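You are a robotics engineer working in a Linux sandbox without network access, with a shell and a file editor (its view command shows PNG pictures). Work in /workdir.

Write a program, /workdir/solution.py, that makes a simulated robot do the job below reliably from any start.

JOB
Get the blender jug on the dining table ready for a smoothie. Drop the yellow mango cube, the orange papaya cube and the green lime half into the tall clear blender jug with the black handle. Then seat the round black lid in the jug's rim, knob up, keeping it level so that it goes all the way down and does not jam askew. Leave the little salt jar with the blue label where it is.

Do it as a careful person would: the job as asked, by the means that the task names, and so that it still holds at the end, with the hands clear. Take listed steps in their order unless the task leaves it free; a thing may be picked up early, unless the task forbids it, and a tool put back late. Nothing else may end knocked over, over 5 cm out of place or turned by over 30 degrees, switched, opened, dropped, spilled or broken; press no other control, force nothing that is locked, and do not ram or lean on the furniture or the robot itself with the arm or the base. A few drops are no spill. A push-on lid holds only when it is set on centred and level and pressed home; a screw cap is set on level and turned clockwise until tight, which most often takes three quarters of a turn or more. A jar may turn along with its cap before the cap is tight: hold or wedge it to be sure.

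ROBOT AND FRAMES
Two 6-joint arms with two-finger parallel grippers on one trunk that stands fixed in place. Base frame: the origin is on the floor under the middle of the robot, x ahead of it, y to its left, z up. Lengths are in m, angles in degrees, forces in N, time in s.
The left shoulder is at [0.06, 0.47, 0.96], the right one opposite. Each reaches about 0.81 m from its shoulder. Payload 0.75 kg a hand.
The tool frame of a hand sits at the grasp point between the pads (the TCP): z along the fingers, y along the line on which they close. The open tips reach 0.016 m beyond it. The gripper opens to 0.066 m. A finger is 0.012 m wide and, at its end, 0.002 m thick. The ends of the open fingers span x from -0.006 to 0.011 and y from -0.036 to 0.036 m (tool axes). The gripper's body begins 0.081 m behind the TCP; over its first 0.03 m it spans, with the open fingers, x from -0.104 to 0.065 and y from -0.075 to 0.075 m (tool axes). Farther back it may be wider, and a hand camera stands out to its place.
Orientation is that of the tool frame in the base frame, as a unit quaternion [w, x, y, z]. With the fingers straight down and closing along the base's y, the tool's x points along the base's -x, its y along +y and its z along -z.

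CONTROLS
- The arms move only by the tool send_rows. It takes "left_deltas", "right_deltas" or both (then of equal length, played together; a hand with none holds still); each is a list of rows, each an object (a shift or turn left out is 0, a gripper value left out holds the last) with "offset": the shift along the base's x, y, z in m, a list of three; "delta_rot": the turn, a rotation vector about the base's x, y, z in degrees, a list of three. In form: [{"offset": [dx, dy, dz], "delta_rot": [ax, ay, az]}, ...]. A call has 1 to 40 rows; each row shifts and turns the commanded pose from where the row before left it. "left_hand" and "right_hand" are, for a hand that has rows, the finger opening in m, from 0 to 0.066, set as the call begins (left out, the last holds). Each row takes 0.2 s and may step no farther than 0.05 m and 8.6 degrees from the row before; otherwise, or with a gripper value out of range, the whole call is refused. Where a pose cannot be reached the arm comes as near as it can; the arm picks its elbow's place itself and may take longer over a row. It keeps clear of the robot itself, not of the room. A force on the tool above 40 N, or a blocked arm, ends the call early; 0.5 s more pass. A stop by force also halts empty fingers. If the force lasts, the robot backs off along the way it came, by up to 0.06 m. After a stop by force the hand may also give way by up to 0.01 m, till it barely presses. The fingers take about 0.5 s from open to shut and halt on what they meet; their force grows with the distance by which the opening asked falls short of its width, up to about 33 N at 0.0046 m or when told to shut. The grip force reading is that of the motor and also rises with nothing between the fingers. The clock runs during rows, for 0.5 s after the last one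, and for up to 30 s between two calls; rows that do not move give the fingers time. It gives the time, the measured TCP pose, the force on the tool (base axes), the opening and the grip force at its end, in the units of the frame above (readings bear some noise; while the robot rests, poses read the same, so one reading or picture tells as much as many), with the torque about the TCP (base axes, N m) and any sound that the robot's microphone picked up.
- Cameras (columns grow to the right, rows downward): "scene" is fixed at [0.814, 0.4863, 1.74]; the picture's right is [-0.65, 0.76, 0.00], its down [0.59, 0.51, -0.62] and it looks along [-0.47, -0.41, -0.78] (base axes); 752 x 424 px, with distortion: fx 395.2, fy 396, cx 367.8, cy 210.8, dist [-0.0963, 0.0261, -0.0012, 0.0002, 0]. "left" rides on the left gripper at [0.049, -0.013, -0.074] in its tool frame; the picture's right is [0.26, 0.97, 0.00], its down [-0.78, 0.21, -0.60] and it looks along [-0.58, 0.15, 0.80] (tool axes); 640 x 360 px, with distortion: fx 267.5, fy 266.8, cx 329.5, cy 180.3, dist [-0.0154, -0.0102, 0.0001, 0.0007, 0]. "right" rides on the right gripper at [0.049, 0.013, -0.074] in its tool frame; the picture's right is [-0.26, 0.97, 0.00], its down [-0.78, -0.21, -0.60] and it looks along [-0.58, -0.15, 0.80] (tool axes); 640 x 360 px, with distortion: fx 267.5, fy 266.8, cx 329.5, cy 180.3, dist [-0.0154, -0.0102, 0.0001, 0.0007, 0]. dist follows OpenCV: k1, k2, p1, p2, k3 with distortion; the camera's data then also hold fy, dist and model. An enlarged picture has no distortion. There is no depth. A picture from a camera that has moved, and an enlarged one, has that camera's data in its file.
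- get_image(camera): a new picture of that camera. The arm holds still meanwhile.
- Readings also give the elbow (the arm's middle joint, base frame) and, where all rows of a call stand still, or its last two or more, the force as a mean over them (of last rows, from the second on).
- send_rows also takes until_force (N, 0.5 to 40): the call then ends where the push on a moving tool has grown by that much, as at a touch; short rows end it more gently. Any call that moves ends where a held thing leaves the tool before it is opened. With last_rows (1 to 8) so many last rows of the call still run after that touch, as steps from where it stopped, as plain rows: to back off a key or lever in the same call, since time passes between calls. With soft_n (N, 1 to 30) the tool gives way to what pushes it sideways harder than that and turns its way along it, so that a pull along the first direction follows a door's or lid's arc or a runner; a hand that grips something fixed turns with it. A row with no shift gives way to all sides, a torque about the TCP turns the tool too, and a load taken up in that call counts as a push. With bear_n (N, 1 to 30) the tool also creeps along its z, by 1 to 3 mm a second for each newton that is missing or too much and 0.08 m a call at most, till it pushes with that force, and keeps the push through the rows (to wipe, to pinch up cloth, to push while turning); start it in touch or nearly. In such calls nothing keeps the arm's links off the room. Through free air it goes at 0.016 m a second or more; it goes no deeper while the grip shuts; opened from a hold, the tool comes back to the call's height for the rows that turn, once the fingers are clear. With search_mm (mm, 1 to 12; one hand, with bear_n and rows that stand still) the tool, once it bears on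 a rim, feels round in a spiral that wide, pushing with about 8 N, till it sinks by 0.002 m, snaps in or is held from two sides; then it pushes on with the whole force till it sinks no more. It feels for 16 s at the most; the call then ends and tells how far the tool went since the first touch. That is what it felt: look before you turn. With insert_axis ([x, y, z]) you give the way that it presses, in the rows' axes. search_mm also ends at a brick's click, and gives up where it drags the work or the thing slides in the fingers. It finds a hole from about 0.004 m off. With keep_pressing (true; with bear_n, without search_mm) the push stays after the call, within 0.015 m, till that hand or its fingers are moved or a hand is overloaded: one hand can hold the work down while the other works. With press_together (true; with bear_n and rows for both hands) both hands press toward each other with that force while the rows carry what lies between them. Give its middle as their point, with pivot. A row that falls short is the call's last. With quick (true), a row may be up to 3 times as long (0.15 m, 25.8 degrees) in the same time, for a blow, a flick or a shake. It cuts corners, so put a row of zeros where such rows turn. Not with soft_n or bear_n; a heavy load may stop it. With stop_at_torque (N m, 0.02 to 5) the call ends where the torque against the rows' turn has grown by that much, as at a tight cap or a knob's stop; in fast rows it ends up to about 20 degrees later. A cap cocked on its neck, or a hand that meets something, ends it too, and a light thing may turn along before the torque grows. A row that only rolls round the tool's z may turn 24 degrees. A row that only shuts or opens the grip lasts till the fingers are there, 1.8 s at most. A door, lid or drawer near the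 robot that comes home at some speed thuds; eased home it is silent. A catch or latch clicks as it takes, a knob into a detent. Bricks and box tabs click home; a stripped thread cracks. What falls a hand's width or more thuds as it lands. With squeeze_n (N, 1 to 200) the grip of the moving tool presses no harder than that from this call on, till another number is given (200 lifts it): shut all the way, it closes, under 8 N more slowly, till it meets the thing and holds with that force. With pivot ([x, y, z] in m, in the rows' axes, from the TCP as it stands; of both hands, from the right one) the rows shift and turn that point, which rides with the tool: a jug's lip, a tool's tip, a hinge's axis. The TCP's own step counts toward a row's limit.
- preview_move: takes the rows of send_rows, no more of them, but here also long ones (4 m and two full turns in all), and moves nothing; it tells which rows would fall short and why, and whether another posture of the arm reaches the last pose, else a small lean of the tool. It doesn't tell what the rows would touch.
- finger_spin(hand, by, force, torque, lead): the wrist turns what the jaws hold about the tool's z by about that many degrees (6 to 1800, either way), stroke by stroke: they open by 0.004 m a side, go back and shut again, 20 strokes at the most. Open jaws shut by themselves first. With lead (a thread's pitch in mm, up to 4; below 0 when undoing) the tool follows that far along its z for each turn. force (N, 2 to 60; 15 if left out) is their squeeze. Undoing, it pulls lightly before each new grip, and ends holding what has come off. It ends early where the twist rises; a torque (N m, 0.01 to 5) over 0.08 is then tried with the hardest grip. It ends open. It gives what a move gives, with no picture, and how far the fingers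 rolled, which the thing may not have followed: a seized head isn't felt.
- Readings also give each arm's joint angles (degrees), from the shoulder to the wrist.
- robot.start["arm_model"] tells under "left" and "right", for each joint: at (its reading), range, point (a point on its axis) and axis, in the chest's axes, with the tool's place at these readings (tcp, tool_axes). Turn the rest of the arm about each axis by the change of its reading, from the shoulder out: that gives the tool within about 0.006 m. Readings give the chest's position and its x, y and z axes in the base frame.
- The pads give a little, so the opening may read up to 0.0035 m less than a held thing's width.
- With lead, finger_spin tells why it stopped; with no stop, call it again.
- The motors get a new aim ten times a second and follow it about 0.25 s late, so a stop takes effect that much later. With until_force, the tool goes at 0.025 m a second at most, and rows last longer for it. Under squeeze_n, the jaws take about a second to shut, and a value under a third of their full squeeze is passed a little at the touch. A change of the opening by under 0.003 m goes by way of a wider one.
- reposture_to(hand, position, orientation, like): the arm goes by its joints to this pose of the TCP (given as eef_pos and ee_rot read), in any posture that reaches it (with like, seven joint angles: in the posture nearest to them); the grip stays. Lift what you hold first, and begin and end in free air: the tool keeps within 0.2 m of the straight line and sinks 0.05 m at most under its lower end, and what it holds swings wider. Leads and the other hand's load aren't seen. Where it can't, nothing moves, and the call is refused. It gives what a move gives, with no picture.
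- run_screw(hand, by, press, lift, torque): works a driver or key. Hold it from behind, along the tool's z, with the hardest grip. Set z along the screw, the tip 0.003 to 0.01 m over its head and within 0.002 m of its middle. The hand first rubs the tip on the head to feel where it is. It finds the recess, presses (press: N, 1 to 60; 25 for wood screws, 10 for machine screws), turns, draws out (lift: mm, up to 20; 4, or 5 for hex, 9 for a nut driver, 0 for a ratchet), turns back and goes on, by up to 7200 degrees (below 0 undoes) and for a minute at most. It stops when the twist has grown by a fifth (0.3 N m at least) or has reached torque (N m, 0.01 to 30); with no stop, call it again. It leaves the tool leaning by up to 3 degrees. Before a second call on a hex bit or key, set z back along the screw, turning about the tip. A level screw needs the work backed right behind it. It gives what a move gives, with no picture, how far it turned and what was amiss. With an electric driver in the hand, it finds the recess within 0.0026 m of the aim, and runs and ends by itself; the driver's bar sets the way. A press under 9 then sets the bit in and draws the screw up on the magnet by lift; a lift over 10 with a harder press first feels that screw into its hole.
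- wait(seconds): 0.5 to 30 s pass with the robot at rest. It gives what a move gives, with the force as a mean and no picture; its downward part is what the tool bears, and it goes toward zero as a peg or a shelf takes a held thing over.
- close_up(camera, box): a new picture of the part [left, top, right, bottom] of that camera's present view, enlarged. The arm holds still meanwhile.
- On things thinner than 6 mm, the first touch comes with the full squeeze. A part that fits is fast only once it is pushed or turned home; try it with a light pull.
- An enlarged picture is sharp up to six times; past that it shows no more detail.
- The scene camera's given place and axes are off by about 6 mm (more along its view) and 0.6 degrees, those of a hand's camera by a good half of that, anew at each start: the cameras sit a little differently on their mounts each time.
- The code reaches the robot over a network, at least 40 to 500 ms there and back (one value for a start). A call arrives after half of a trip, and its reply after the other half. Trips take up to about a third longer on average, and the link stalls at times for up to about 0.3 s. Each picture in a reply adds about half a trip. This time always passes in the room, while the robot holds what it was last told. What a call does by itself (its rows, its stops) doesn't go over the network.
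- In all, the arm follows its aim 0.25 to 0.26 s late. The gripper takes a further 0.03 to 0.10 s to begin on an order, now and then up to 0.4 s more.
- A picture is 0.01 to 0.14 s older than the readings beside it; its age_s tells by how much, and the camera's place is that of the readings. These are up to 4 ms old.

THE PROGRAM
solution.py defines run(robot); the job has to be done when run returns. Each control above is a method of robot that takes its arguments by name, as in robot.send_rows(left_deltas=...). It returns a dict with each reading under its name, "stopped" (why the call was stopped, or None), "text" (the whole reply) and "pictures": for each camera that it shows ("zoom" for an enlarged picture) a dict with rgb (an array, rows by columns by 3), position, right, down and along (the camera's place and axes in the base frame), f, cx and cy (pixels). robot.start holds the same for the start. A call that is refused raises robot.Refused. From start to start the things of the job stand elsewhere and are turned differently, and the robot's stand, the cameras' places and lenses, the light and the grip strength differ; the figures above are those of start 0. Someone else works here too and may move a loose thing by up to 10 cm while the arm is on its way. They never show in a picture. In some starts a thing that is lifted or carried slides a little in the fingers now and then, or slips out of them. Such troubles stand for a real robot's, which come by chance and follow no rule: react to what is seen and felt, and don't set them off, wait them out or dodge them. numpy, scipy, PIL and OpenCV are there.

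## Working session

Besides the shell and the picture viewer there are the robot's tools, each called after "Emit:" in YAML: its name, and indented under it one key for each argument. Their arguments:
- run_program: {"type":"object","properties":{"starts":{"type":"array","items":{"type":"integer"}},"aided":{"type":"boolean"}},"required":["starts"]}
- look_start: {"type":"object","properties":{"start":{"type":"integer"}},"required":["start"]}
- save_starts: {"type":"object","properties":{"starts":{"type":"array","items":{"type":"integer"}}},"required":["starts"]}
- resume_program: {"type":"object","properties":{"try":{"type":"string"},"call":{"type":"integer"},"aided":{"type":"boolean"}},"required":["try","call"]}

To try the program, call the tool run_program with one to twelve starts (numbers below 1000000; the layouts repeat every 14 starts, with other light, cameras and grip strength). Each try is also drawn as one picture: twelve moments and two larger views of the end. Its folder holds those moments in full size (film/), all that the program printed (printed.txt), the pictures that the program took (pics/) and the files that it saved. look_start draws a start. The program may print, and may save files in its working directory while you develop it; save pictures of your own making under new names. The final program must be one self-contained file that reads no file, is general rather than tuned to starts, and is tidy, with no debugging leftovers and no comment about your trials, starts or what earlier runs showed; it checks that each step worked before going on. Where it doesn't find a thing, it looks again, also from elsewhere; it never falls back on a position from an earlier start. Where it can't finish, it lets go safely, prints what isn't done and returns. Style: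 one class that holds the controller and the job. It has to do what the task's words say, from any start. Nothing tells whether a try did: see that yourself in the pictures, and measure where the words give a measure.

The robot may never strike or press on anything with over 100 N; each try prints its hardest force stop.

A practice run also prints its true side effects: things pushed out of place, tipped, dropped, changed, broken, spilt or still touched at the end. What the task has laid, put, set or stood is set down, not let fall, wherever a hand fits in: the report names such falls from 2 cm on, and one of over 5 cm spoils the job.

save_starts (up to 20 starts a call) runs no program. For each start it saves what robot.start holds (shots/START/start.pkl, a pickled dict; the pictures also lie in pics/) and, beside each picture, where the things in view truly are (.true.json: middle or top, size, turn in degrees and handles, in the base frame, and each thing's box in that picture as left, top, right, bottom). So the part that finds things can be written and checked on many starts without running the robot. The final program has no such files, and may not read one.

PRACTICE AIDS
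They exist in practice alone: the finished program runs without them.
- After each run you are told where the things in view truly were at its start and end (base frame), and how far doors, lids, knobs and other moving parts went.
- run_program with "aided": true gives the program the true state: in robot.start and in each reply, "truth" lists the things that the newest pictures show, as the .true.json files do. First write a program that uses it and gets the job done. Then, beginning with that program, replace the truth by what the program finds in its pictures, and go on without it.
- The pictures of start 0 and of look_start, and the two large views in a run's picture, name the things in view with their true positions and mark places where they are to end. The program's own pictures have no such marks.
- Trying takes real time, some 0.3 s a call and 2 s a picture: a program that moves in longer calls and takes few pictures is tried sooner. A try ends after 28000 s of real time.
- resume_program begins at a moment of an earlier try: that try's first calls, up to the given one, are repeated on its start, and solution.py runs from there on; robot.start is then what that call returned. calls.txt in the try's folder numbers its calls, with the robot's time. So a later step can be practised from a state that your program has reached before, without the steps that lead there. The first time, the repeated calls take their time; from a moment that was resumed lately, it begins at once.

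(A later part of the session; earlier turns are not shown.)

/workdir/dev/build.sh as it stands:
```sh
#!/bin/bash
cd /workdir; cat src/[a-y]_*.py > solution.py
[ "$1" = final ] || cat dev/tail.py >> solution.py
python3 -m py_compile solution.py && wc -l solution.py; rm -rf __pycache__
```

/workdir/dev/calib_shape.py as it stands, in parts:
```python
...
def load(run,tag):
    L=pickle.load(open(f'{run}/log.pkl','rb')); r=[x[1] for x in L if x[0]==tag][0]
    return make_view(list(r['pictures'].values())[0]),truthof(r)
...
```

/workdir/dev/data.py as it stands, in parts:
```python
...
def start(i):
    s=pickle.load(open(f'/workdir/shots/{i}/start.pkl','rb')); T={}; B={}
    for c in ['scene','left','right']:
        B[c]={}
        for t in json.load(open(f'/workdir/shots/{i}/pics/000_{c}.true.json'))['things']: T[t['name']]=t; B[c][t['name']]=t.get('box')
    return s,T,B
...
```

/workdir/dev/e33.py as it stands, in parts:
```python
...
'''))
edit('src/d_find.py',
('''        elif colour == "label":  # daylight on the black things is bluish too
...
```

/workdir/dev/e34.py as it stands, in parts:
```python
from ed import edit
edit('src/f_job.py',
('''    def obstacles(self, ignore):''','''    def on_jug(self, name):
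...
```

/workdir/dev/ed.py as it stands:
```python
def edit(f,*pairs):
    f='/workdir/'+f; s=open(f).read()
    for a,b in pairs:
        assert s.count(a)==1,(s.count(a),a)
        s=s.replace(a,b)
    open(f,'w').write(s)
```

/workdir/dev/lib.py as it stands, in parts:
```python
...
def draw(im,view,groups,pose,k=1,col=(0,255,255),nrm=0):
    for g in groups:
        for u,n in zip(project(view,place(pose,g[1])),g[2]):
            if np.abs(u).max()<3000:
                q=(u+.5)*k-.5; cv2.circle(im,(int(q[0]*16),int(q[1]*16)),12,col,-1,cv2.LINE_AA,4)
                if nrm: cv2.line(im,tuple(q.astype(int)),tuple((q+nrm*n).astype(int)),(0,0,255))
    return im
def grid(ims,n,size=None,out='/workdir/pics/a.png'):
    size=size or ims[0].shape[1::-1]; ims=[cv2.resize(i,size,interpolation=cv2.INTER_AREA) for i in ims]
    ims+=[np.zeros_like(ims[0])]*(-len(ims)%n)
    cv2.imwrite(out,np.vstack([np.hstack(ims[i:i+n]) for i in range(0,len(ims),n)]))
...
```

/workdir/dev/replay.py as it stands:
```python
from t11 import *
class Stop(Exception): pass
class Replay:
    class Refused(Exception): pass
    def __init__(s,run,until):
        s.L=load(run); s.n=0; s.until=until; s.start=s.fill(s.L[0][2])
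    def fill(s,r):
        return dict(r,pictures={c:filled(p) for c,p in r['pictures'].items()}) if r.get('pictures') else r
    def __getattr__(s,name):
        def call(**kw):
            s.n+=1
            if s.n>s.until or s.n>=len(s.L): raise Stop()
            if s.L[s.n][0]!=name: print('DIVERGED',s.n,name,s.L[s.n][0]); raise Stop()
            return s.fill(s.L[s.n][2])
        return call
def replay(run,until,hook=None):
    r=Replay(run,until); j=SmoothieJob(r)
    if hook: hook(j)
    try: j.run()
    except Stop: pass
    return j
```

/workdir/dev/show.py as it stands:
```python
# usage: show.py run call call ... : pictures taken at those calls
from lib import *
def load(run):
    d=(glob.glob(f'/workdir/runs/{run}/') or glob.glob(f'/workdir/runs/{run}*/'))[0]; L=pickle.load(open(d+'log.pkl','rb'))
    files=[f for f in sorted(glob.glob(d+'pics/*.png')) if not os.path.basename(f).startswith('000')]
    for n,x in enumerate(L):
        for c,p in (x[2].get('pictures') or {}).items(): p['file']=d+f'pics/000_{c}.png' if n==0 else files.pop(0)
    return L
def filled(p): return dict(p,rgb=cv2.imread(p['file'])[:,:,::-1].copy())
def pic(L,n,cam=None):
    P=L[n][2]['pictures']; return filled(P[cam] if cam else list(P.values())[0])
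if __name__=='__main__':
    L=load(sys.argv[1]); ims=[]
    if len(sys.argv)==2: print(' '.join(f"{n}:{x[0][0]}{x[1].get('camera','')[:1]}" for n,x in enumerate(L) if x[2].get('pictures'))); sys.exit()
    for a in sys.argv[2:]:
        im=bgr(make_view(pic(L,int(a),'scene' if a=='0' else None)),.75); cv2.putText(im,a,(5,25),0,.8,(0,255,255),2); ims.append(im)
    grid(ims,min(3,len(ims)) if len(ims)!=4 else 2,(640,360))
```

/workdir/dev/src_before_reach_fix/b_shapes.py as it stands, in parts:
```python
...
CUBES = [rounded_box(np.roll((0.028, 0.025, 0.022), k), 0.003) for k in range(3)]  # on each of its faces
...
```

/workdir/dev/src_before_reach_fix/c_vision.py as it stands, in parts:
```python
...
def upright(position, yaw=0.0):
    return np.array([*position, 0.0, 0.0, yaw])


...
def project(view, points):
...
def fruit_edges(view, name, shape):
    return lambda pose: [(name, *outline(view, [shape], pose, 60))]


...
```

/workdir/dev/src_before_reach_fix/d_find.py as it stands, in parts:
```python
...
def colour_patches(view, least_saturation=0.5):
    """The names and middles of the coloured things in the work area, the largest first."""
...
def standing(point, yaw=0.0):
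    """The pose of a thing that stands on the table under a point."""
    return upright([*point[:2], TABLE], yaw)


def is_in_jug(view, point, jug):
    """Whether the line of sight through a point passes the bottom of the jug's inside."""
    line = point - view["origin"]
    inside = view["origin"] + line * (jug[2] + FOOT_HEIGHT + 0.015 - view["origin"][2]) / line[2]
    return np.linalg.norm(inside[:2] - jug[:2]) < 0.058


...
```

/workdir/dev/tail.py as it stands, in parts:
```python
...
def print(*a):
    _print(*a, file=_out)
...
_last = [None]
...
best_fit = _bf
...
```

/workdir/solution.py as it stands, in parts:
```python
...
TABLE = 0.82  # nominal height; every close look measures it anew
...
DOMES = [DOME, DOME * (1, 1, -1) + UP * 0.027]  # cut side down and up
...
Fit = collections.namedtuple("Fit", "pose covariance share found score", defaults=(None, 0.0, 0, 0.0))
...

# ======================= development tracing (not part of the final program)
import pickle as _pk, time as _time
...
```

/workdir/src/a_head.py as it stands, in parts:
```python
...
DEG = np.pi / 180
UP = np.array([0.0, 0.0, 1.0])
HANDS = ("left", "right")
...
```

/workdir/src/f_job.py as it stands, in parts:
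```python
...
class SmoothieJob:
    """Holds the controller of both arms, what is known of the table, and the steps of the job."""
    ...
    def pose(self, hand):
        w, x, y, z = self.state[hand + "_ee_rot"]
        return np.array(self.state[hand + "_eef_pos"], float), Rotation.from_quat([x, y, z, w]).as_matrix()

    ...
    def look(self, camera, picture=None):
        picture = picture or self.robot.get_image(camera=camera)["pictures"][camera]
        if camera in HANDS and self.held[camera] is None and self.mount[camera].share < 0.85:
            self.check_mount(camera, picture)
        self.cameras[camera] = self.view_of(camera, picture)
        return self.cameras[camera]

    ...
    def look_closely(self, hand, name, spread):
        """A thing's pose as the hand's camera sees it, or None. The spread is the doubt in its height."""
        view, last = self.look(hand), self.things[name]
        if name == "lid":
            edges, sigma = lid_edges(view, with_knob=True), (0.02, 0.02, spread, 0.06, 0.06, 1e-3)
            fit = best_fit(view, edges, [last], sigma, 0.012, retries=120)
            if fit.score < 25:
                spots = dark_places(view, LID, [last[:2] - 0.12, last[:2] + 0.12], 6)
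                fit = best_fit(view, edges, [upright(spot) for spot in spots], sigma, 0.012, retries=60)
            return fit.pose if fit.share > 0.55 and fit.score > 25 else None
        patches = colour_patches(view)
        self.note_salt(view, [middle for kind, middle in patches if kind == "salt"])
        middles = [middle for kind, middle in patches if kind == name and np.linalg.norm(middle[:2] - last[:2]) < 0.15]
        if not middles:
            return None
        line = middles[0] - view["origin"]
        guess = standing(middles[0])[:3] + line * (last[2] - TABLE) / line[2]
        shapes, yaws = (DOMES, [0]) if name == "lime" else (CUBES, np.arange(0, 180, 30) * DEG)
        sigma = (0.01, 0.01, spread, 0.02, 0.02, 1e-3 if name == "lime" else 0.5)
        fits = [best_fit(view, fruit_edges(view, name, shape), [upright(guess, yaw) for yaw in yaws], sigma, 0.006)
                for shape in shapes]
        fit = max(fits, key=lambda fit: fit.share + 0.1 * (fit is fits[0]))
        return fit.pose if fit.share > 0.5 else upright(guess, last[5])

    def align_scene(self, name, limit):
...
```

View /workdir/pics/a.png

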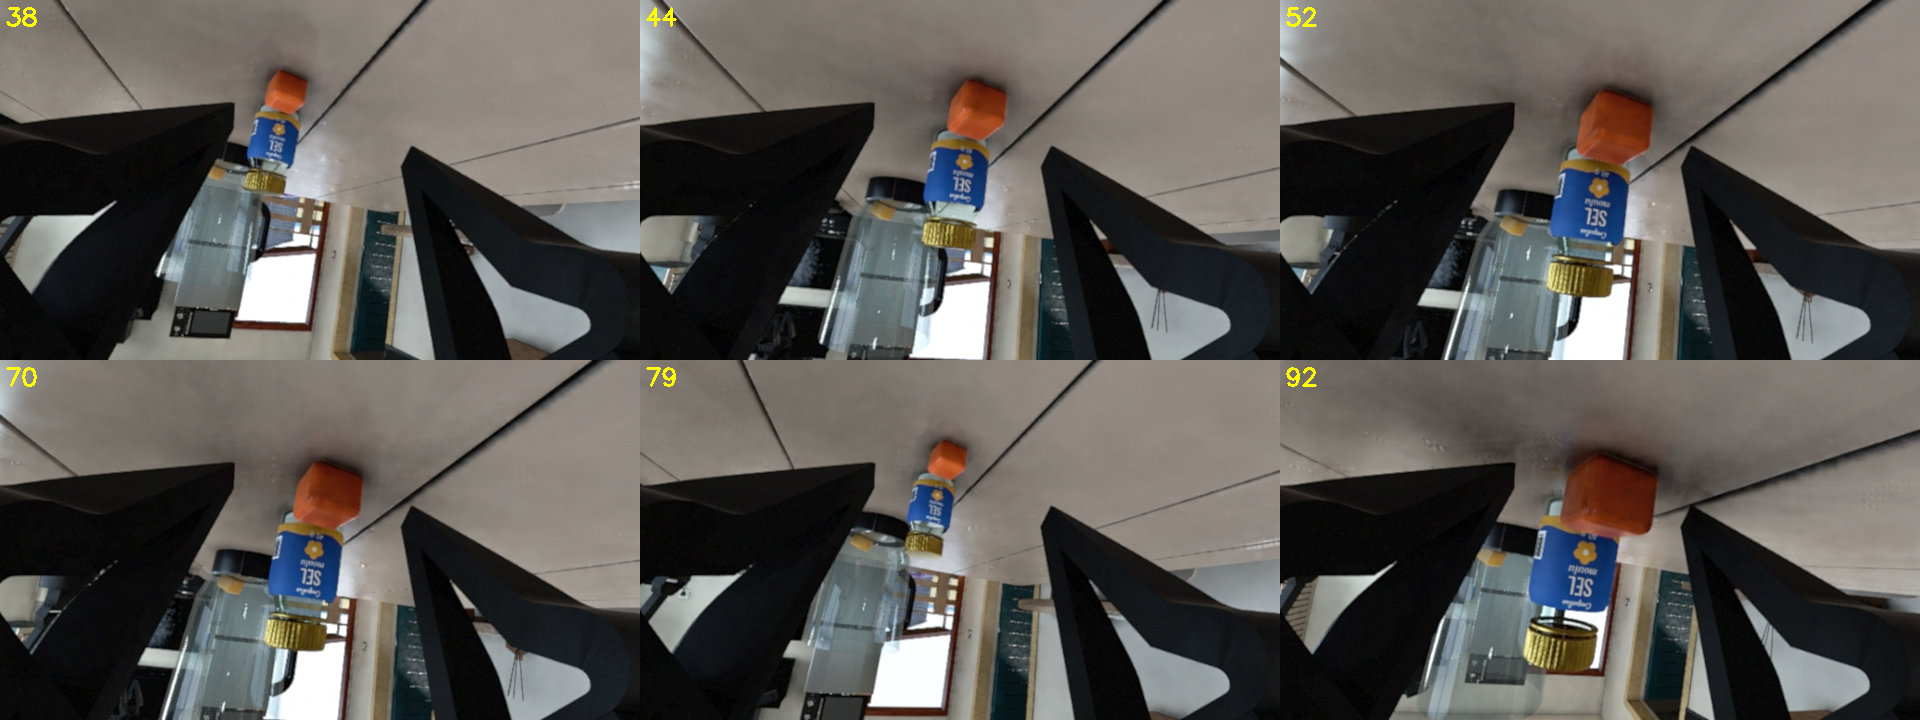

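```bash
cd /workdir/dev; cat t11.py | head -30; cat > t32.py <<'E'
from replay import *
ims=[]
for n in (38,44,47,52,70,92):
    got={}
    def hook(j):
        f=j.look_closely
        def g(h,name,sp):
            got['last']=j.things[name].copy(); got['sp']=sp
            r=f(h,name,sp); got['r']=r; got['view']=j.cameras[h]; return r
        j.look_closely=g
    class R2(Replay):
        pass
    L=load('025_start27')
    j=SmoothieJob.__new__(SmoothieJob)
    r=Replay('025_start27',0); j.__init__(r)
    for h in HANDS: j.look(h,r.start['pictures'][h])
    k=n
    while 'left_eef_pos' not in L[k][2]: k-=1
    j.state=L[k][2]; view=j.look('left',pic(L,n))
    mid=[m for kind,m in colour_patches(view) if kind=='papaya'][0]
    out=[]
    for dz in (-0.012,-0.006,0,0.006):
        line=mid-view['origin']; guess=standing(mid)[:3]+line*dz/line[2]
        fits=[best_fit(view,fruit_edges(view,'papaya',s),[upright(guess,y) for y in np.arange(0,180,30)*DEG],(0.01,0.01,0.005,0.02,0.02,0.5),0.006) for s in CUBES]
        i=np.argmax([f.share for f in fits]); f=fits[i]; out.append((f.share,i,f))
        print(n,dz,i,[round(x.share,2) for x in fits],(f.pose[:3]-(0.636,0.36,0.82))*1e3,round(f.pose[5]/DEG))
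    _,i,f=max(out,key=lambda o:o[0])
    c=project(view,f.pose[:3]+0.011*UP).astype(int); K=4
    im=cv2.resize(bgr(view),None,fx=K,fy=K,interpolation=cv2.INTER_CUBIC); draw(im,view,fruit_edges(view,'papaya',CUBES[i])(f.pose),f.pose,K)
    ims.append(im[(c[1]-60)*K:(c[1]+60)*K,(c[0]-65)*K:(c[0]+65)*K])
grid(ims,3)
E
python3 t32.py
```

```text
from show import *
def job_at(L,n):
    class R: start=L[0][2]
    j=SmoothieJob(R)
    for h in HANDS: j.look(h,pic(L,0,h))
    j.state=[x[2] for x in L[:n+1] if 'left_eef_pos' in x[2]][-1]
    return j
def truth_at(L,n):
    T={}
    for x in L[:n+1]:
        for t in x[2].get('truth') or []: T[t['name'].split()[-1] if 'blender' in t['name'] else t['name'].split()[0]]=t
    return T
if __name__=='__main__':
    L=load('011_start10')
    for n in (10,12,20,36):
        j=job_at(L,n); v=j.view_of('left',pic(L,n)); print(n,[(p[0],p[1].round(3)) for p in colour_patches(v)])
38 -0.012 0 [np.float64(0.8), np.float64(0.6), np.float64(0.66)] [-13.19  -8.37 -14.75] 75
38 -0.006 0 [np.float64(0.62), np.float64(0.6), np.float64(0.62)] [-13.38   7.64  -7.87] 84
38 0 2 [np.float64(0.55), np.float64(0.54), np.float64(0.63)] [-13.24  16.28   1.47] 77
38 0.006 1 [np.float64(0.57), np.float64(0.6), np.float64(0.57)] [-13.5   22.28   6.56] 172
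44 -0.012 0 [np.float64(0.86), np.float64(0.69), np.float64(0.54)] [ -8.81  -9.57 -12.65] 73
44 -0.006 0 [np.float64(0.8), np.float64(0.68), np.float64(0.62)] [ -9.07  -7.84 -11.48] 74
44 0 2 [np.float64(0.51), np.float64(0.51), np.float64(0.57)] [-10.09   5.46  -2.09] 171
44 0.006 2 [np.float64(0.42), np.float64(0.54), np.float64(0.55)] [-11.55  15.71   7.59] 83
47 -0.012 0 [np.float64(0.83), np.float64(0.71), np.float64(0.55)] [ -7.82  -8.02 -12.33] 74
47 -0.006 0 [np.float64(0.85), np.float64(0.69), np.float64(0.52)] [ -8.04  -6.43 -11.15] 74
47 0 2 [np.float64(0.51), np.float64(0.52), np.float64(0.57)] [-8.75  7.63 -0.18] 173
47 0.006 1 [np.float64(0.38), np.float64(0.52), np.float64(0.52)] [-9.56 12.99  7.19] 172
52 -0.012 0 [np.float64(0.72), np.float64(0.65), np.float64(0.52)] [ -5.81 -10.48 -11.32] 72
52 -0.006 0 [np.float64(0.72), np.float64(0.54), np.float64(0.6)] [ -5.99  -9.55 -10.64] 72
52 0 2 [np.float64(0.54), np.float64(0.54), np.float64(0.6)] [-6.87  2.   -3.38] -9
52 0.006 2 [np.float64(0.4), np.float64(0.4), np.float64(0.46)] [-8.6  13.48  6.52] 86
70 -0.012 0 [np.float64(0.66), np.float64(0.6), np.float64(0.55)] [ -6.35 -11.69 -11.98] 72
70 -0.006 2 [np.float64(0.57), np.float64(0.55), np.float64(0.6)] [-7.23  0.09 -5.17] 168
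70 0 0 [np.float64(0.55), np.float64(0.54), np.float64(0.54)] [-8.91  5.66  1.08] 86
70 0.006 2 [np.float64(0.38), np.float64(0.37), np.float64(0.46)] [-9.3  15.17  6.34] 86
92 -0.012 0 [np.float64(0.68), np.float64(0.58), np.float64(0.54)] [ -4.81 -14.17  -8.58] 73
92 -0.006 0 [np.float64(0.63), np.float64(0.6), np.float64(0.49)] [ -5.24 -11.69  -7.39] 175
92 0 2 [np.float64(0.25), np.float64(0.31), np.float64(0.35)] [-11.22   9.63   2.26] 171
92 0.006 2 [np.float64(0.16), np.float64(0.16), np.float64(0.18)] [-5.9  33.19  3.22] 118
```

View /workdir/pics/a.png

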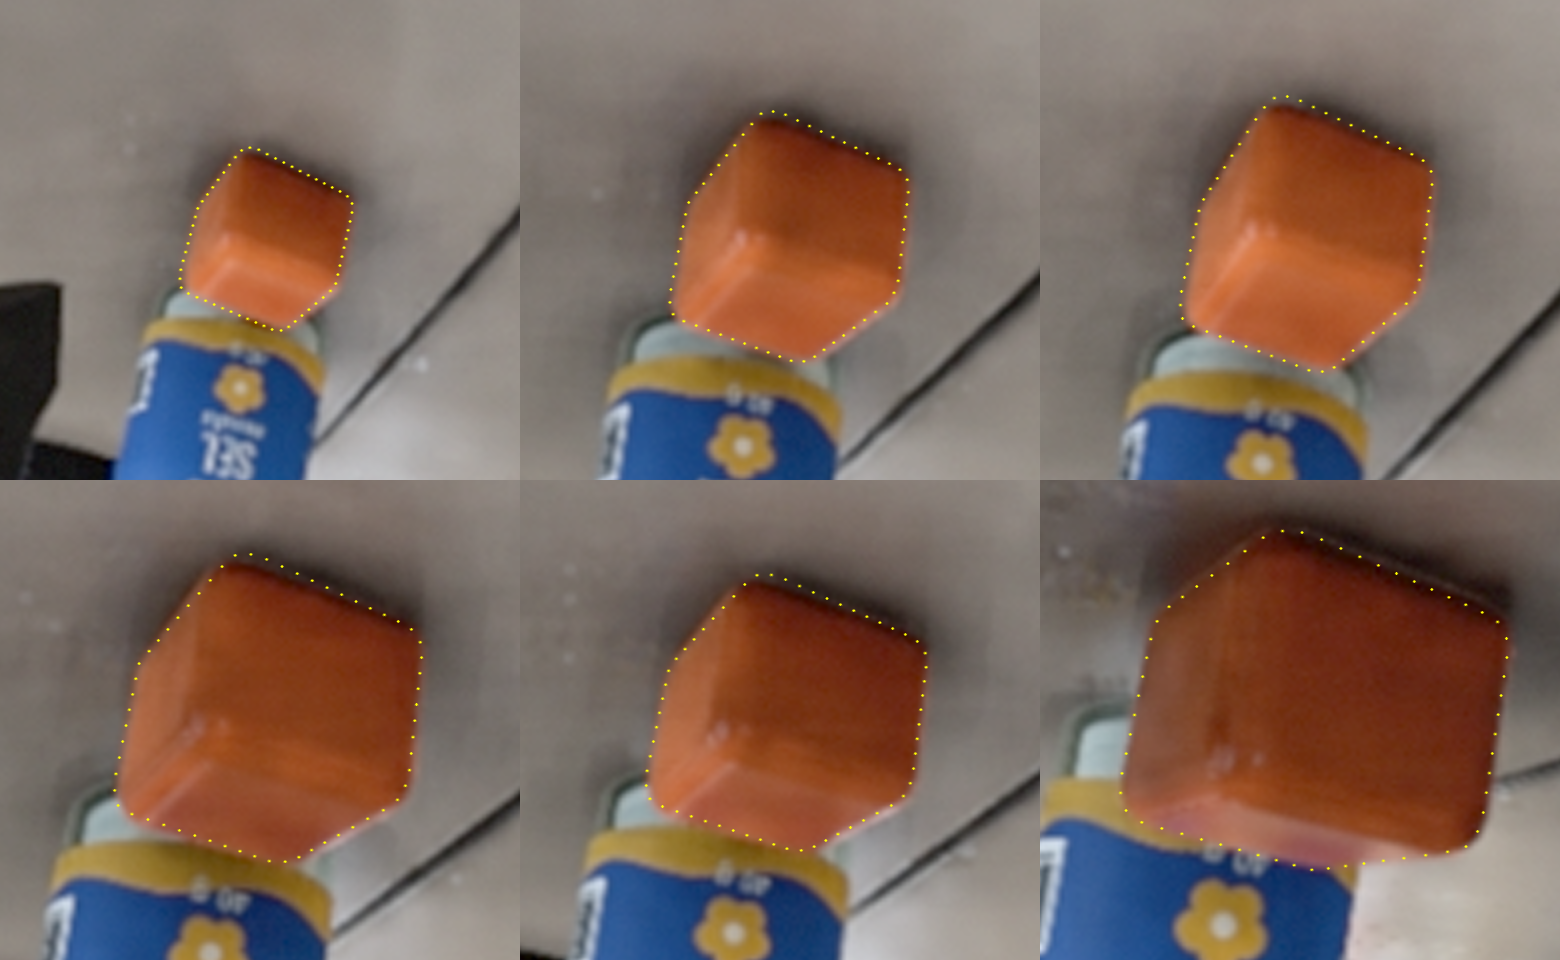

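```bash
cd /workdir/dev; nproc; python3 - <<'E'
from ed import edit
edit('src/f_job.py',
('''        if not middles:
            return None
        line = middles[0] - view["origin"]
        guess = standing(middles[0])[:3] + line * (last[2] - TABLE) / line[2]
        shapes, yaws = (DOMES, [0]) if name == "lime" else (CUBES, np.arange(0, 180, 30) * DEG)
        sigma = (0.01, 0.01, spread, 0.02, 0.02, 1e-3 if name == "lime" else 0.5)
        fits = [best_fit(view, fruit_edges(view, name, shape), [upright(guess, yaw) for yaw in yaws], sigma, 0.006)
                for shape in shapes]
        fit = max(fits, key=lambda fit: fit.share + 0.1 * (fit is fits[0]))
        return fit.pose if fit.share > 0.5 else upright(guess, last[5])
''','''        return fruit_pose(view, name, middles[0], last, spread) if middles else None
'''))
edit('src/d_find.py',
('''def is_in_jug(''','''def fruit_pose(view, name, middle, last, spread):
    """The pose of the fruit whose patch has this middle: at about its last height or, failing that, at others."""
    line = middle - view["origin"]
    shapes, yaws = (DOMES, [0]) if name == "lime" else (CUBES, np.arange(0, 180, 30) * DEG)
    sigma = (0.01, 0.01, spread, 0.02, 0.02, 1e-3 if name == "lime" else 0.5)
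    at_last_height = standing(middle)[:3] + line * (last[2] - TABLE) / line[2]
    best, best_merit = Fit(None), -np.inf
    for rise in (0.0, -0.008, 0.008, -0.016, 0.016):
        guesses = [upright(at_last_height + line * rise / line[2], yaw) for yaw in yaws]
        for shape in shapes:
            fit = best_fit(view, fruit_edges(view, name, shape), guesses, sigma, 0.006, retries=4 if rise else 12)
            merit = fit.share + 0.1 * (shape is shapes[0]) - 5 * abs(rise)
            if merit > best_merit:
                best, best_merit = fit, merit
        if best.share > 0.78:
            break
    return best.pose if best.share > 0.5 else upright(at_last_height, last[5])


def is_in_jug('''))
E
cat > t33.py <<'E'
import os; os.environ['OMP_NUM_THREADS']='1'; os.environ['OPENBLAS_NUM_THREADS']='1'
from replay import *
import multiprocessing as mp, time
cv2.setNumThreads(1)
def work(run):
    ns={}; exec(open(f'/workdir/runs/{run}/solution.py').read().split('# ======================= development')[0],ns)
    r=Replay(run,10000); j=ns['SmoothieJob'](r); f=j.look_closely; out=[]
    def g(h,name,sp):
        if name=='lid': raise Stop()
        last=j.things[name].copy(); old=f(h,name,sp); view=j.cameras[h]
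        mids=[m for k,m in colour_patches(view) if k==name and np.linalg.norm(m[:2]-last[:2])<.15]
        if old is not None:
            t=time.process_time(); new=fruit_pose(view,name,mids[0],last,sp); t=time.process_time()-t
            p,R=j.pose(h); im=None
            if np.linalg.norm(new[:3]-old[:3])>0.0015:
                K=3; im=cv2.resize(bgr(view),None,fx=K,fy=K,interpolation=cv2.INTER_CUBIC); sh=DOMES[0] if name=='lime' else CUBES[0]
                draw(im,view,fruit_edges(view,name,sh)(old),old,K,(255,0,0)); draw(im,view,fruit_edges(view,name,sh)(new),new,K)
                c=project(view,new[:3]+0.011*UP).astype(int).clip(60,(580,300)); im=im[(c[1]-60)*K:(c[1]+60)*K,(c[0]-60)*K:(c[0]+60)*K].copy()
                cv2.putText(im,f'{run[4:]} {r.n}',(5,20),0,.6,(0,255,255),2)
            out.append((run,r.n,name,last,old.copy(),new,t,im,((old[:3]-p)@R)[2]))
        return old
    j.look_closely=g
    try: j.run()
    except Stop: pass
    return out
if __name__=='__main__':
    runs=[d.split('/')[-2] for d in sorted(glob.glob('/workdir/runs/02[0145]*/')) if os.path.isdir(d+'pics')]
    with mp.Pool() as p: res=sum(p.map(work,runs,1),[])
    pickle.dump(res,open('/tmp/t33.pkl','wb'))
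    print(len(res),'looks; time pct',np.percentile([x[6] for x in res],[50,90,100]))
    for run,n,name,last,old,new,t,im,d in res:
        if im is not None: print(run,n,name,f'dist {1e3*d:.0f} z last/old/new',(np.array([last[2],old[2],new[2]])-TABLE)*1e3,'moved',(new[:3]-old[:3])*1e3)
    grid([x[7] for x in res if x[7] is not None][:24],6,(300,300))
E
time python3 t33.py 2>&1 | tail -50
```

```text
2
DIVERGED 24 send_rows wait
DIVERGED 14 send_rows reposture_to
DIVERGED 22 send_rows wait
DIVERGED 24 send_rows wait
DIVERGED 20 send_rows wait
DIVERGED 15 send_rows reposture_to
DIVERGED 15 send_rows reposture_to
DIVERGED 9 send_rows reposture_to
191 looks; time pct [0.25 0.39 1.45]
020_start118 31 papaya dist 64 z last/old/new [ 4.68  1.86 -5.33] moved [ 4.03 -1.2  -7.19]
024_start27 34 papaya dist 145 z last/old/new [  0.    -8.44 -15.83] moved [-0.25 -9.6  -7.39]
024_start27 36 papaya dist 64 z last/old/new [ -8.44  -6.58 -15.36] moved [  2.6  -14.28  -8.78]
024_start27 39 papaya dist 53 z last/old/new [ -6.58  -4.79 -13.62] moved [  2.44 -12.7   -8.83]
real	2m3.065s
user	3m55.678s
sys	0m5.191s
```

View /workdir/pics/a.png

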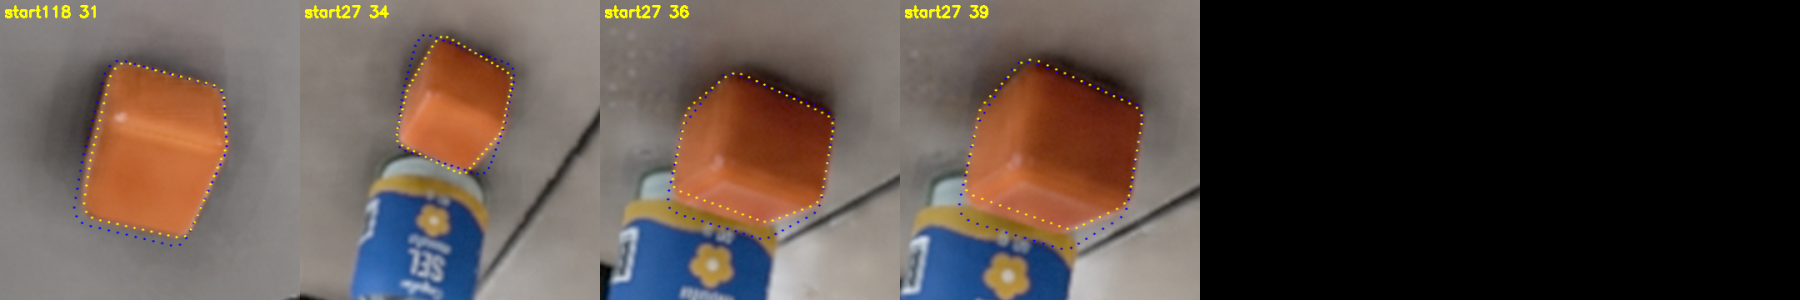

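```bash
cd /workdir; grep "look_closely . papaya" runs/020_start118/trace.txt | cut -c1-150; python3 - <<'E'
import glob,re,collections,numpy as np
rows=[]
for f in sorted(glob.glob('runs/0*/trace.txt')):
    if int(f[5:8])<16: continue
    for line in open(f):
        m=re.search(r'\[ *(\d+) .*look_closely (\w) (\w+) tilt (\d+) in tool \(([-\d. ]+)\).*share ([\d.]+)',line)
        if m and m.group(3)!='lid' and float(m.group(6))<0.72 and 'start27' not in f: print(f[5:-10],m.group(1),m.group(3),m.group(4),m.group(5),m.group(6))
E
```

```text
[ 27 t 46.7] look_closely l papaya tilt 1 in tool (11.3 -3.4 107.0) vs true (405.0 130.2 824.7) lean/yaw (-0.1 0.1 135.3) share 0.92
[ 31 t 53.5] look_closely l papaya tilt 15 in tool (1.3 4.2 43.7) vs true (409.8 133.5 821.9) lean/yaw (-0.0 -0.0 136.0) share 0.69
[ 33 t 55.7] look_closely l papaya tilt 15 in tool (-3.0 2.8 47.7) vs true (414.2 132.4 815.3) lean/yaw (0.1 -0.0 137.6) share 0.91
[ 36 t 58.8] look_closely l papaya tilt 15 in tool (-0.6 -0.3 40.1) vs true (414.7 132.0 814.8) lean/yaw (0.1 -0.0 137.3) share 0.91
[ 42 t 66.7] look_closely l papaya tilt 15 in tool (1.1 1.6 5.6) vs true (416.2 132.0 816.2) lean/yaw (0.0 0.0 137.9) share 0.80
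016_start13 39 papaya 45 2.6 2.2 37.3 0.71
016_start6 37 papaya 15 -0.4 5.0 39.7 0.63
017_start55 35 papaya 40 2.5 -11.8 117.8 0.65
017_start55 47 papaya 45 -1.4 3.1 -0.2 0.68
017_start76 35 papaya 15 0.5 4.7 42.9 0.65
018_start106 49 lime 0 0.0 -1.9 -1.7 0.71
018_start107 98 lime 0 -1.2 0.4 0.7 0.71
018_start108 52 lime 0 48.7 54.7 -0.6 0.06
018_start110 49 lime 0 50.0 -3.7 38.3 0.70
018_start111 81 lime 0 43.2 58.3 40.6 0.57
020_start118 31 papaya 15 1.3 4.2 43.7 0.69
025_start6 72 lime 0 29.5 -42.3 40.3 0.57
```

```bash
cd /workdir/dev; python3 - <<'E'
from ed import edit
edit('dev/tail.py',('''share {max(f.share for f in _last[-(1 if n=="lid" else 2 if n=="lime" else 3):]):.2f}\'''','''share {next((f.share for f in _last[::-1] if f.pose is r), 0):.2f}\''''))
E
./build.sh
```

```text
1493 solution.py
```

Emit:
run_program:
  starts: [124,125,126,127,128,129,130,131,132,133,134,135]

```text
start 124: the program ran to its end; ended at 228 s after 115 calls; force stops 0; side effects: none; picture: runs/026_start124/film.png
truly, at the start (base frame, m): mango chunk middle [0.411, 0.274, 0.831], turned -39.0 degrees; blender jug middle [0.432, 0.076, 0.923], turned -178.0 degrees; papaya chunk middle [0.56, 0.244, 0.831], turned -168.0 degrees; lime half middle [0.41, 0.397, 0.833], turned -14.0 degrees; blender lid middle [0.412, -0.133, 0.839], turned 121.0 degrees
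truly, at the end (base frame, m): mango chunk middle [0.488, 0.092, 0.86], turned -153.0 degrees; blender jug middle [0.432, 0.076, 0.923], turned -178.0 degrees; papaya chunk middle [0.45, 0.045, 0.86], turned -102.0 degrees; lime half middle [0.439, 0.092, 0.863], turned -76.0 degrees; blender lid middle [0.456, 0.078, 1.032], turned 127.0 degrees
The lid is seated.
pictures 55 calls 115 time 227.4

start 125: the program ran to its end; ended at 248 s after 155 calls; force stops 0; side effects: none; picture: runs/026_start125/film.png
truly, at the start (base frame, m): mango chunk middle [0.37, 0.374, 0.831], turned -138.0 degrees; blender jug middle [0.616, 0.07, 0.923], turned -39.0 degrees; papaya chunk middle [0.636, 0.36, 0.831], turned -100.0 degrees; lime half middle [0.295, 0.409, 0.833], turned -143.0 degrees; blender lid middle [0.382, -0.204, 0.839], turned -30.0 degrees
truly, at the end (base frame, m): mango chunk middle [0.633, 0.086, 0.86], turned 177.0 degrees; blender jug middle [0.616, 0.07, 0.923], turned -39.0 degrees; papaya chunk middle [0.565, 0.069, 0.859], turned 30.0 degrees; lime half middle [0.589, 0.109, 0.863], turned -162.0 degrees; blender lid middle [0.596, 0.086, 1.032], turned -3.0 degrees
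The lid is seated.
pictures 62 calls 155 time 247.5

start 126: the program ran to its end; ended at 331 s after 184 calls; force stops 0; side effects: none; picture: runs/026_start126/film.png
truly, at the start (base frame, m): mango chunk middle [0.358, 0.138, 0.831], turned 4.0 degrees; blender jug middle [0.504, 0.065, 0.923], turned 151.0 degrees; papaya chunk middle [0.594, 0.301, 0.831], turned 77.0 degrees; lime half middle [0.313, 0.333, 0.833], turned 150.0 degrees; blender lid middle [0.39, -0.173, 0.839], turned -135.0 degrees
truly, at the end (base frame, m): mango chunk middle [0.495, 0.048, 0.86], turned -4.0 degrees; blender jug middle [0.504, 0.065, 0.923], turned 151.0 degrees; papaya chunk middle [0.507, 0.081, 0.86], turned -46.0 degrees; lime half middle [0.547, 0.056, 0.863], turned 139.0 degrees; blender lid middle [0.526, 0.052, 1.032], turned -123.0 degrees
   !! call 89 STOPPED stopped in row 4 (left hand): the held thing left the tool; the commanded pose is now the measured one
[ 92 t150.7] grip lid -> False width 0.066
[ 92 t150.7] take lid FAILED
   !! call 120 STOPPED stopped in row 4 (left hand): the held thing left the tool; the commanded pose is now the measured one
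[123 t215.1] grip lid -> False width 0.0656
[123 t215.1] take lid FAILED
[139 t255.3] take lid FAILED
The lid is seated.
pictures 72 calls 184 time 330.8

start 127: the program ran to its end; ended at 290 s after 167 calls; force stops 0; side effects: none; picture: runs/026_start127/film.png
truly, at the start (base frame, m): mango chunk middle [0.431, 0.205, 0.831], turned 87.0 degrees; blender jug middle [0.434, 0.058, 0.923], turned -176.0 degrees; papaya chunk middle [0.509, 0.204, 0.831], turned -169.0 degrees; lime half middle [0.389, 0.386, 0.833], turned -8.0 degrees; blender lid middle [0.428, -0.214, 0.839], turned -120.0 degrees
truly, at the end (base frame, m): mango chunk middle [0.469, 0.093, 0.86], turned -106.0 degrees; blender jug middle [0.434, 0.058, 0.923], turned -176.0 degrees; papaya chunk middle [0.491, 0.055, 0.858], turned 173.0 degrees; lime half middle [0.459, 0.024, 0.871], turned -16.0 degrees; blender lid middle [0.458, 0.058, 1.032], turned -116.0 degrees
   !! call 65 STOPPED stopped in row 6 (left hand): the held thing left the tool; the commanded pose is now the measured one
[ 68 t111.0] grip lime -> False width 0.0659
[ 68 t111.0] take lime FAILED
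   !! call 103 STOPPED stopped in row 9 (right hand): the held thing left the tool; the commanded pose is now the measured one
[103 t175.6] move r ok=False calls 1 at (388.9 -135.9 1054.3) err (54.3 -28.8 -70.1)
   !! call 118 STOPPED stopped in row 9 (right hand): the held thing left the tool; the commanded pose is now the measured one
[118 t207.1] move r ok=False calls 1 at (353.3 -110.9 1103.4) err (18.4 -4.8 -22.9)
The lid is seated.
pictures 67 calls 167 time 289.6

start 128: the program ran to its end; ended at 188 s after 118 calls; force stops 0; side effects: none; picture: runs/026_start128/film.png
truly, at the start (base frame, m): mango chunk middle [0.402, 0.282, 0.831], turned 124.0 degrees; blender jug middle [0.469, 0.075, 0.923], turned 159.0 degrees; papaya chunk middle [0.498, 0.241, 0.831], turned -53.0 degrees; lime half middle [0.376, 0.42, 0.833], turned 57.0 degrees; blender lid middle [0.43, -0.185, 0.839], turned 106.0 degrees
truly, at the end (base frame, m): mango chunk middle [0.488, 0.102, 0.859], turned -88.0 degrees; blender jug middle [0.469, 0.075, 0.923], turned 159.0 degrees; papaya chunk middle [0.492, 0.031, 0.859], turned -2.0 degrees; lime half middle [0.517, 0.068, 0.866], turned -1.0 degrees; blender lid middle [0.491, 0.067, 1.032], turned 118.0 degrees
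The lid is seated.
pictures 51 calls 118 time 187.5

start 129: the program ran to its end; ended at 193 s after 132 calls; force stops 0; side effects: none; picture: runs/026_start129/film.png
truly, at the start (base frame, m): mango chunk middle [0.452, 0.163, 0.831], turned 110.0 degrees; blender jug middle [0.528, -0.008, 0.923], turned 129.0 degrees; papaya chunk middle [0.557, 0.324, 0.831], turned 177.0 degrees; lime half middle [0.37, 0.401, 0.833], turned -126.0 degrees; blender lid middle [0.488, -0.231, 0.839], turned -95.0 degrees
truly, at the end (base frame, m): mango chunk middle [0.543, 0.008, 0.858], turned 7.0 degrees; blender jug middle [0.528, -0.008, 0.923], turned 129.0 degrees; papaya chunk middle [0.51, -0.017, 0.86], turned 162.0 degrees; lime half middle [0.563, -0.042, 0.863], turned -159.0 degrees; blender lid middle [0.545, -0.03, 1.032], turned -81.0 degrees
The lid is seated.
pictures 55 calls 132 time 192.8

start 130: the program ran to its end; ended at 236 s after 124 calls; force stops 0; side effects: none; picture: runs/026_start130/film.png
truly, at the start (base frame, m): mango chunk middle [0.367, 0.245, 0.831], turned -83.0 degrees; blender jug middle [0.459, 0.043, 0.923], turned 94.0 degrees; papaya chunk middle [0.618, 0.351, 0.831], turned 164.0 degrees; lime half middle [0.349, 0.414, 0.833], turned -69.0 degrees; blender lid middle [0.421, -0.262, 0.839], turned -4.0 degrees
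truly, at the end (base frame, m): mango chunk middle [0.477, -0.009, 0.858], turned -60.0 degrees; blender jug middle [0.46, 0.043, 0.923], turned 93.0 degrees; papaya chunk middle [0.43, 0.006, 0.858], turned -68.0 degrees; lime half middle [0.469, 0.041, 0.862], turned -110.0 degrees; blender lid middle [0.463, 0.019, 1.032], turned 14.0 degrees
The lid is seated.
pictures 50 calls 124 time 236.1

start 131: the program ran to its end; ended at 194 s after 121 calls; force stops 0; side effects: none; picture: runs/026_start131/film.png
truly, at the start (base frame, m): mango chunk middle [0.423, 0.385, 0.831], turned 76.0 degrees; blender jug middle [0.48, 0.12, 0.923], turned -157.0 degrees; papaya chunk middle [0.477, 0.292, 0.831], turned -82.0 degrees; lime half middle [0.319, 0.434, 0.833], turned -112.0 degrees; blender lid middle [0.366, -0.21, 0.839], turned 15.0 degrees
truly, at the end (base frame, m): mango chunk middle [0.497, 0.164, 0.86], turned -87.0 degrees; blender jug middle [0.48, 0.12, 0.923], turned -157.0 degrees; papaya chunk middle [0.504, 0.095, 0.859], turned 4.0 degrees; lime half middle [0.476, 0.126, 0.869], turned -137.0 degrees; blender lid middle [0.503, 0.128, 1.032], turned 40.0 degrees
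The lid is seated.
pictures 52 calls 121 time 193.6

start 132: the program ran to its end; ended at 223 s after 130 calls; force stops 0; side effects: none; picture: runs/026_start132/film.png
truly, at the start (base frame, m): mango chunk middle [0.31, 0.143, 0.831], turned -41.0 degrees; blender jug middle [0.52, -0.019, 0.923], turned -177.0 degrees; papaya chunk middle [0.412, 0.126, 0.831], turned 134.0 degrees; lime half middle [0.3, 0.236, 0.833], turned -86.0 degrees; blender lid middle [0.505, -0.218, 0.839], turned 40.0 degrees
truly, at the end (base frame, m): mango chunk middle [0.51, -0.01, 0.859], turned -14.0 degrees; blender jug middle [0.52, -0.019, 0.923], turned -177.0 degrees; papaya chunk middle [0.58, -0.023, 0.859], turned 88.0 degrees; lime half middle [0.54, -0.043, 0.866], turned -92.0 degrees; blender lid middle [0.546, -0.018, 1.032], turned 52.0 degrees
The lid is seated.
pictures 54 calls 130 time 223.1

start 133: the program ran to its end; ended at 179 s after 117 calls; force stops 0; side effects: none; picture: runs/026_start133/film.png
truly, at the start (base frame, m): mango chunk middle [0.387, 0.042, 0.831], turned -136.0 degrees; blender jug middle [0.595, -0.005, 0.923], turned 98.0 degrees; papaya chunk middle [0.606, 0.314, 0.831], turned -27.0 degrees; lime half middle [0.295, 0.272, 0.833], turned -129.0 degrees; blender lid middle [0.406, -0.207, 0.839], turned 79.0 degrees
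truly, at the end (base frame, m): mango chunk middle [0.595, 0.001, 0.858], turned -90.0 degrees; blender jug middle [0.595, -0.005, 0.923], turned 98.0 degrees; papaya chunk middle [0.627, -0.027, 0.859], turned 129.0 degrees; lime half middle [0.604, -0.057, 0.869], turned -138.0 degrees; blender lid middle [0.598, -0.03, 1.032], turned 80.0 degrees
The lid is seated.
pictures 48 calls 117 time 178.9

start 134: the program ran to its end; ended at 203 s after 117 calls; force stops 0; side effects: none; picture: runs/026_start134/film.png
truly, at the start (base frame, m): mango chunk middle [0.336, 0.22, 0.831], turned 102.0 degrees; blender jug middle [0.483, 0.059, 0.923], turned 1.0 degrees; papaya chunk middle [0.539, 0.313, 0.831], turned 140.0 degrees; lime half middle [0.318, 0.39, 0.833], turned -172.0 degrees; blender lid middle [0.452, -0.208, 0.839], turned -102.0 degrees
truly, at the end (base frame, m): mango chunk middle [0.426, 0.072, 0.858], turned 68.0 degrees; blender jug middle [0.483, 0.059, 0.923], turned 1.0 degrees; papaya chunk middle [0.452, 0.025, 0.858], turned 169.0 degrees; lime half middle [0.48, 0.061, 0.863], turned 138.0 degrees; blender lid middle [0.457, 0.057, 1.032], turned -82.0 degrees
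   !! call 69 STOPPED stopped in row 8 (left hand): the held thing left the tool; the commanded pose is now the measured one
[ 72 t110.9] grip lime -> False width 0.0655
[ 72 t110.9] take lime FAILED
   !! call 111 STOPPED stopped in row 22 (right hand): the held thing left the tool; the commanded pose is now the measured one
[111 t188.9] move r ok=False calls 1 at (457.4 52.5 1099.0) err (-0.7 0.2 -6.5)
[111 t188.9] line_up_lid FAILED
The lid is seated.
pictures 47 calls 117 time 202.6

start 135: the program ran to its end; ended at 274 s after 146 calls; force stops 0; side effects: none; picture: runs/026_start135/film.png
truly, at the start (base frame, m): mango chunk middle [0.355, 0.192, 0.831], turned -60.0 degrees; blender jug middle [0.438, 0.029, 0.923], turned 101.0 degrees; papaya chunk middle [0.597, 0.153, 0.831], turned -128.0 degrees; lime half middle [0.4, 0.362, 0.833], turned 145.0 degrees; blender lid middle [0.452, -0.251, 0.839], turned 136.0 degrees
truly, at the end (base frame, m): mango chunk middle [0.415, -0.012, 0.858], turned -61.0 degrees; blender jug middle [0.438, 0.029, 0.923], turned 101.0 degrees; papaya chunk middle [0.43, 0.033, 0.858], turned -65.0 degrees; lime half middle [0.478, -0.002, 0.867], turned 51.0 degrees; blender lid middle [0.442, 0.006, 1.032], turned 159.0 degrees
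   !! call 76 STOPPED stopped in row 4 (left hand): the held thing left the tool; the commanded pose is now the measured one
[ 76 t139.2] move l ok=False calls 1 at (411.1 358.5 946.4) err (-26.5 349.8 -153.6)
The lid is seated.
pictures 55 calls 146 time 273.8
```

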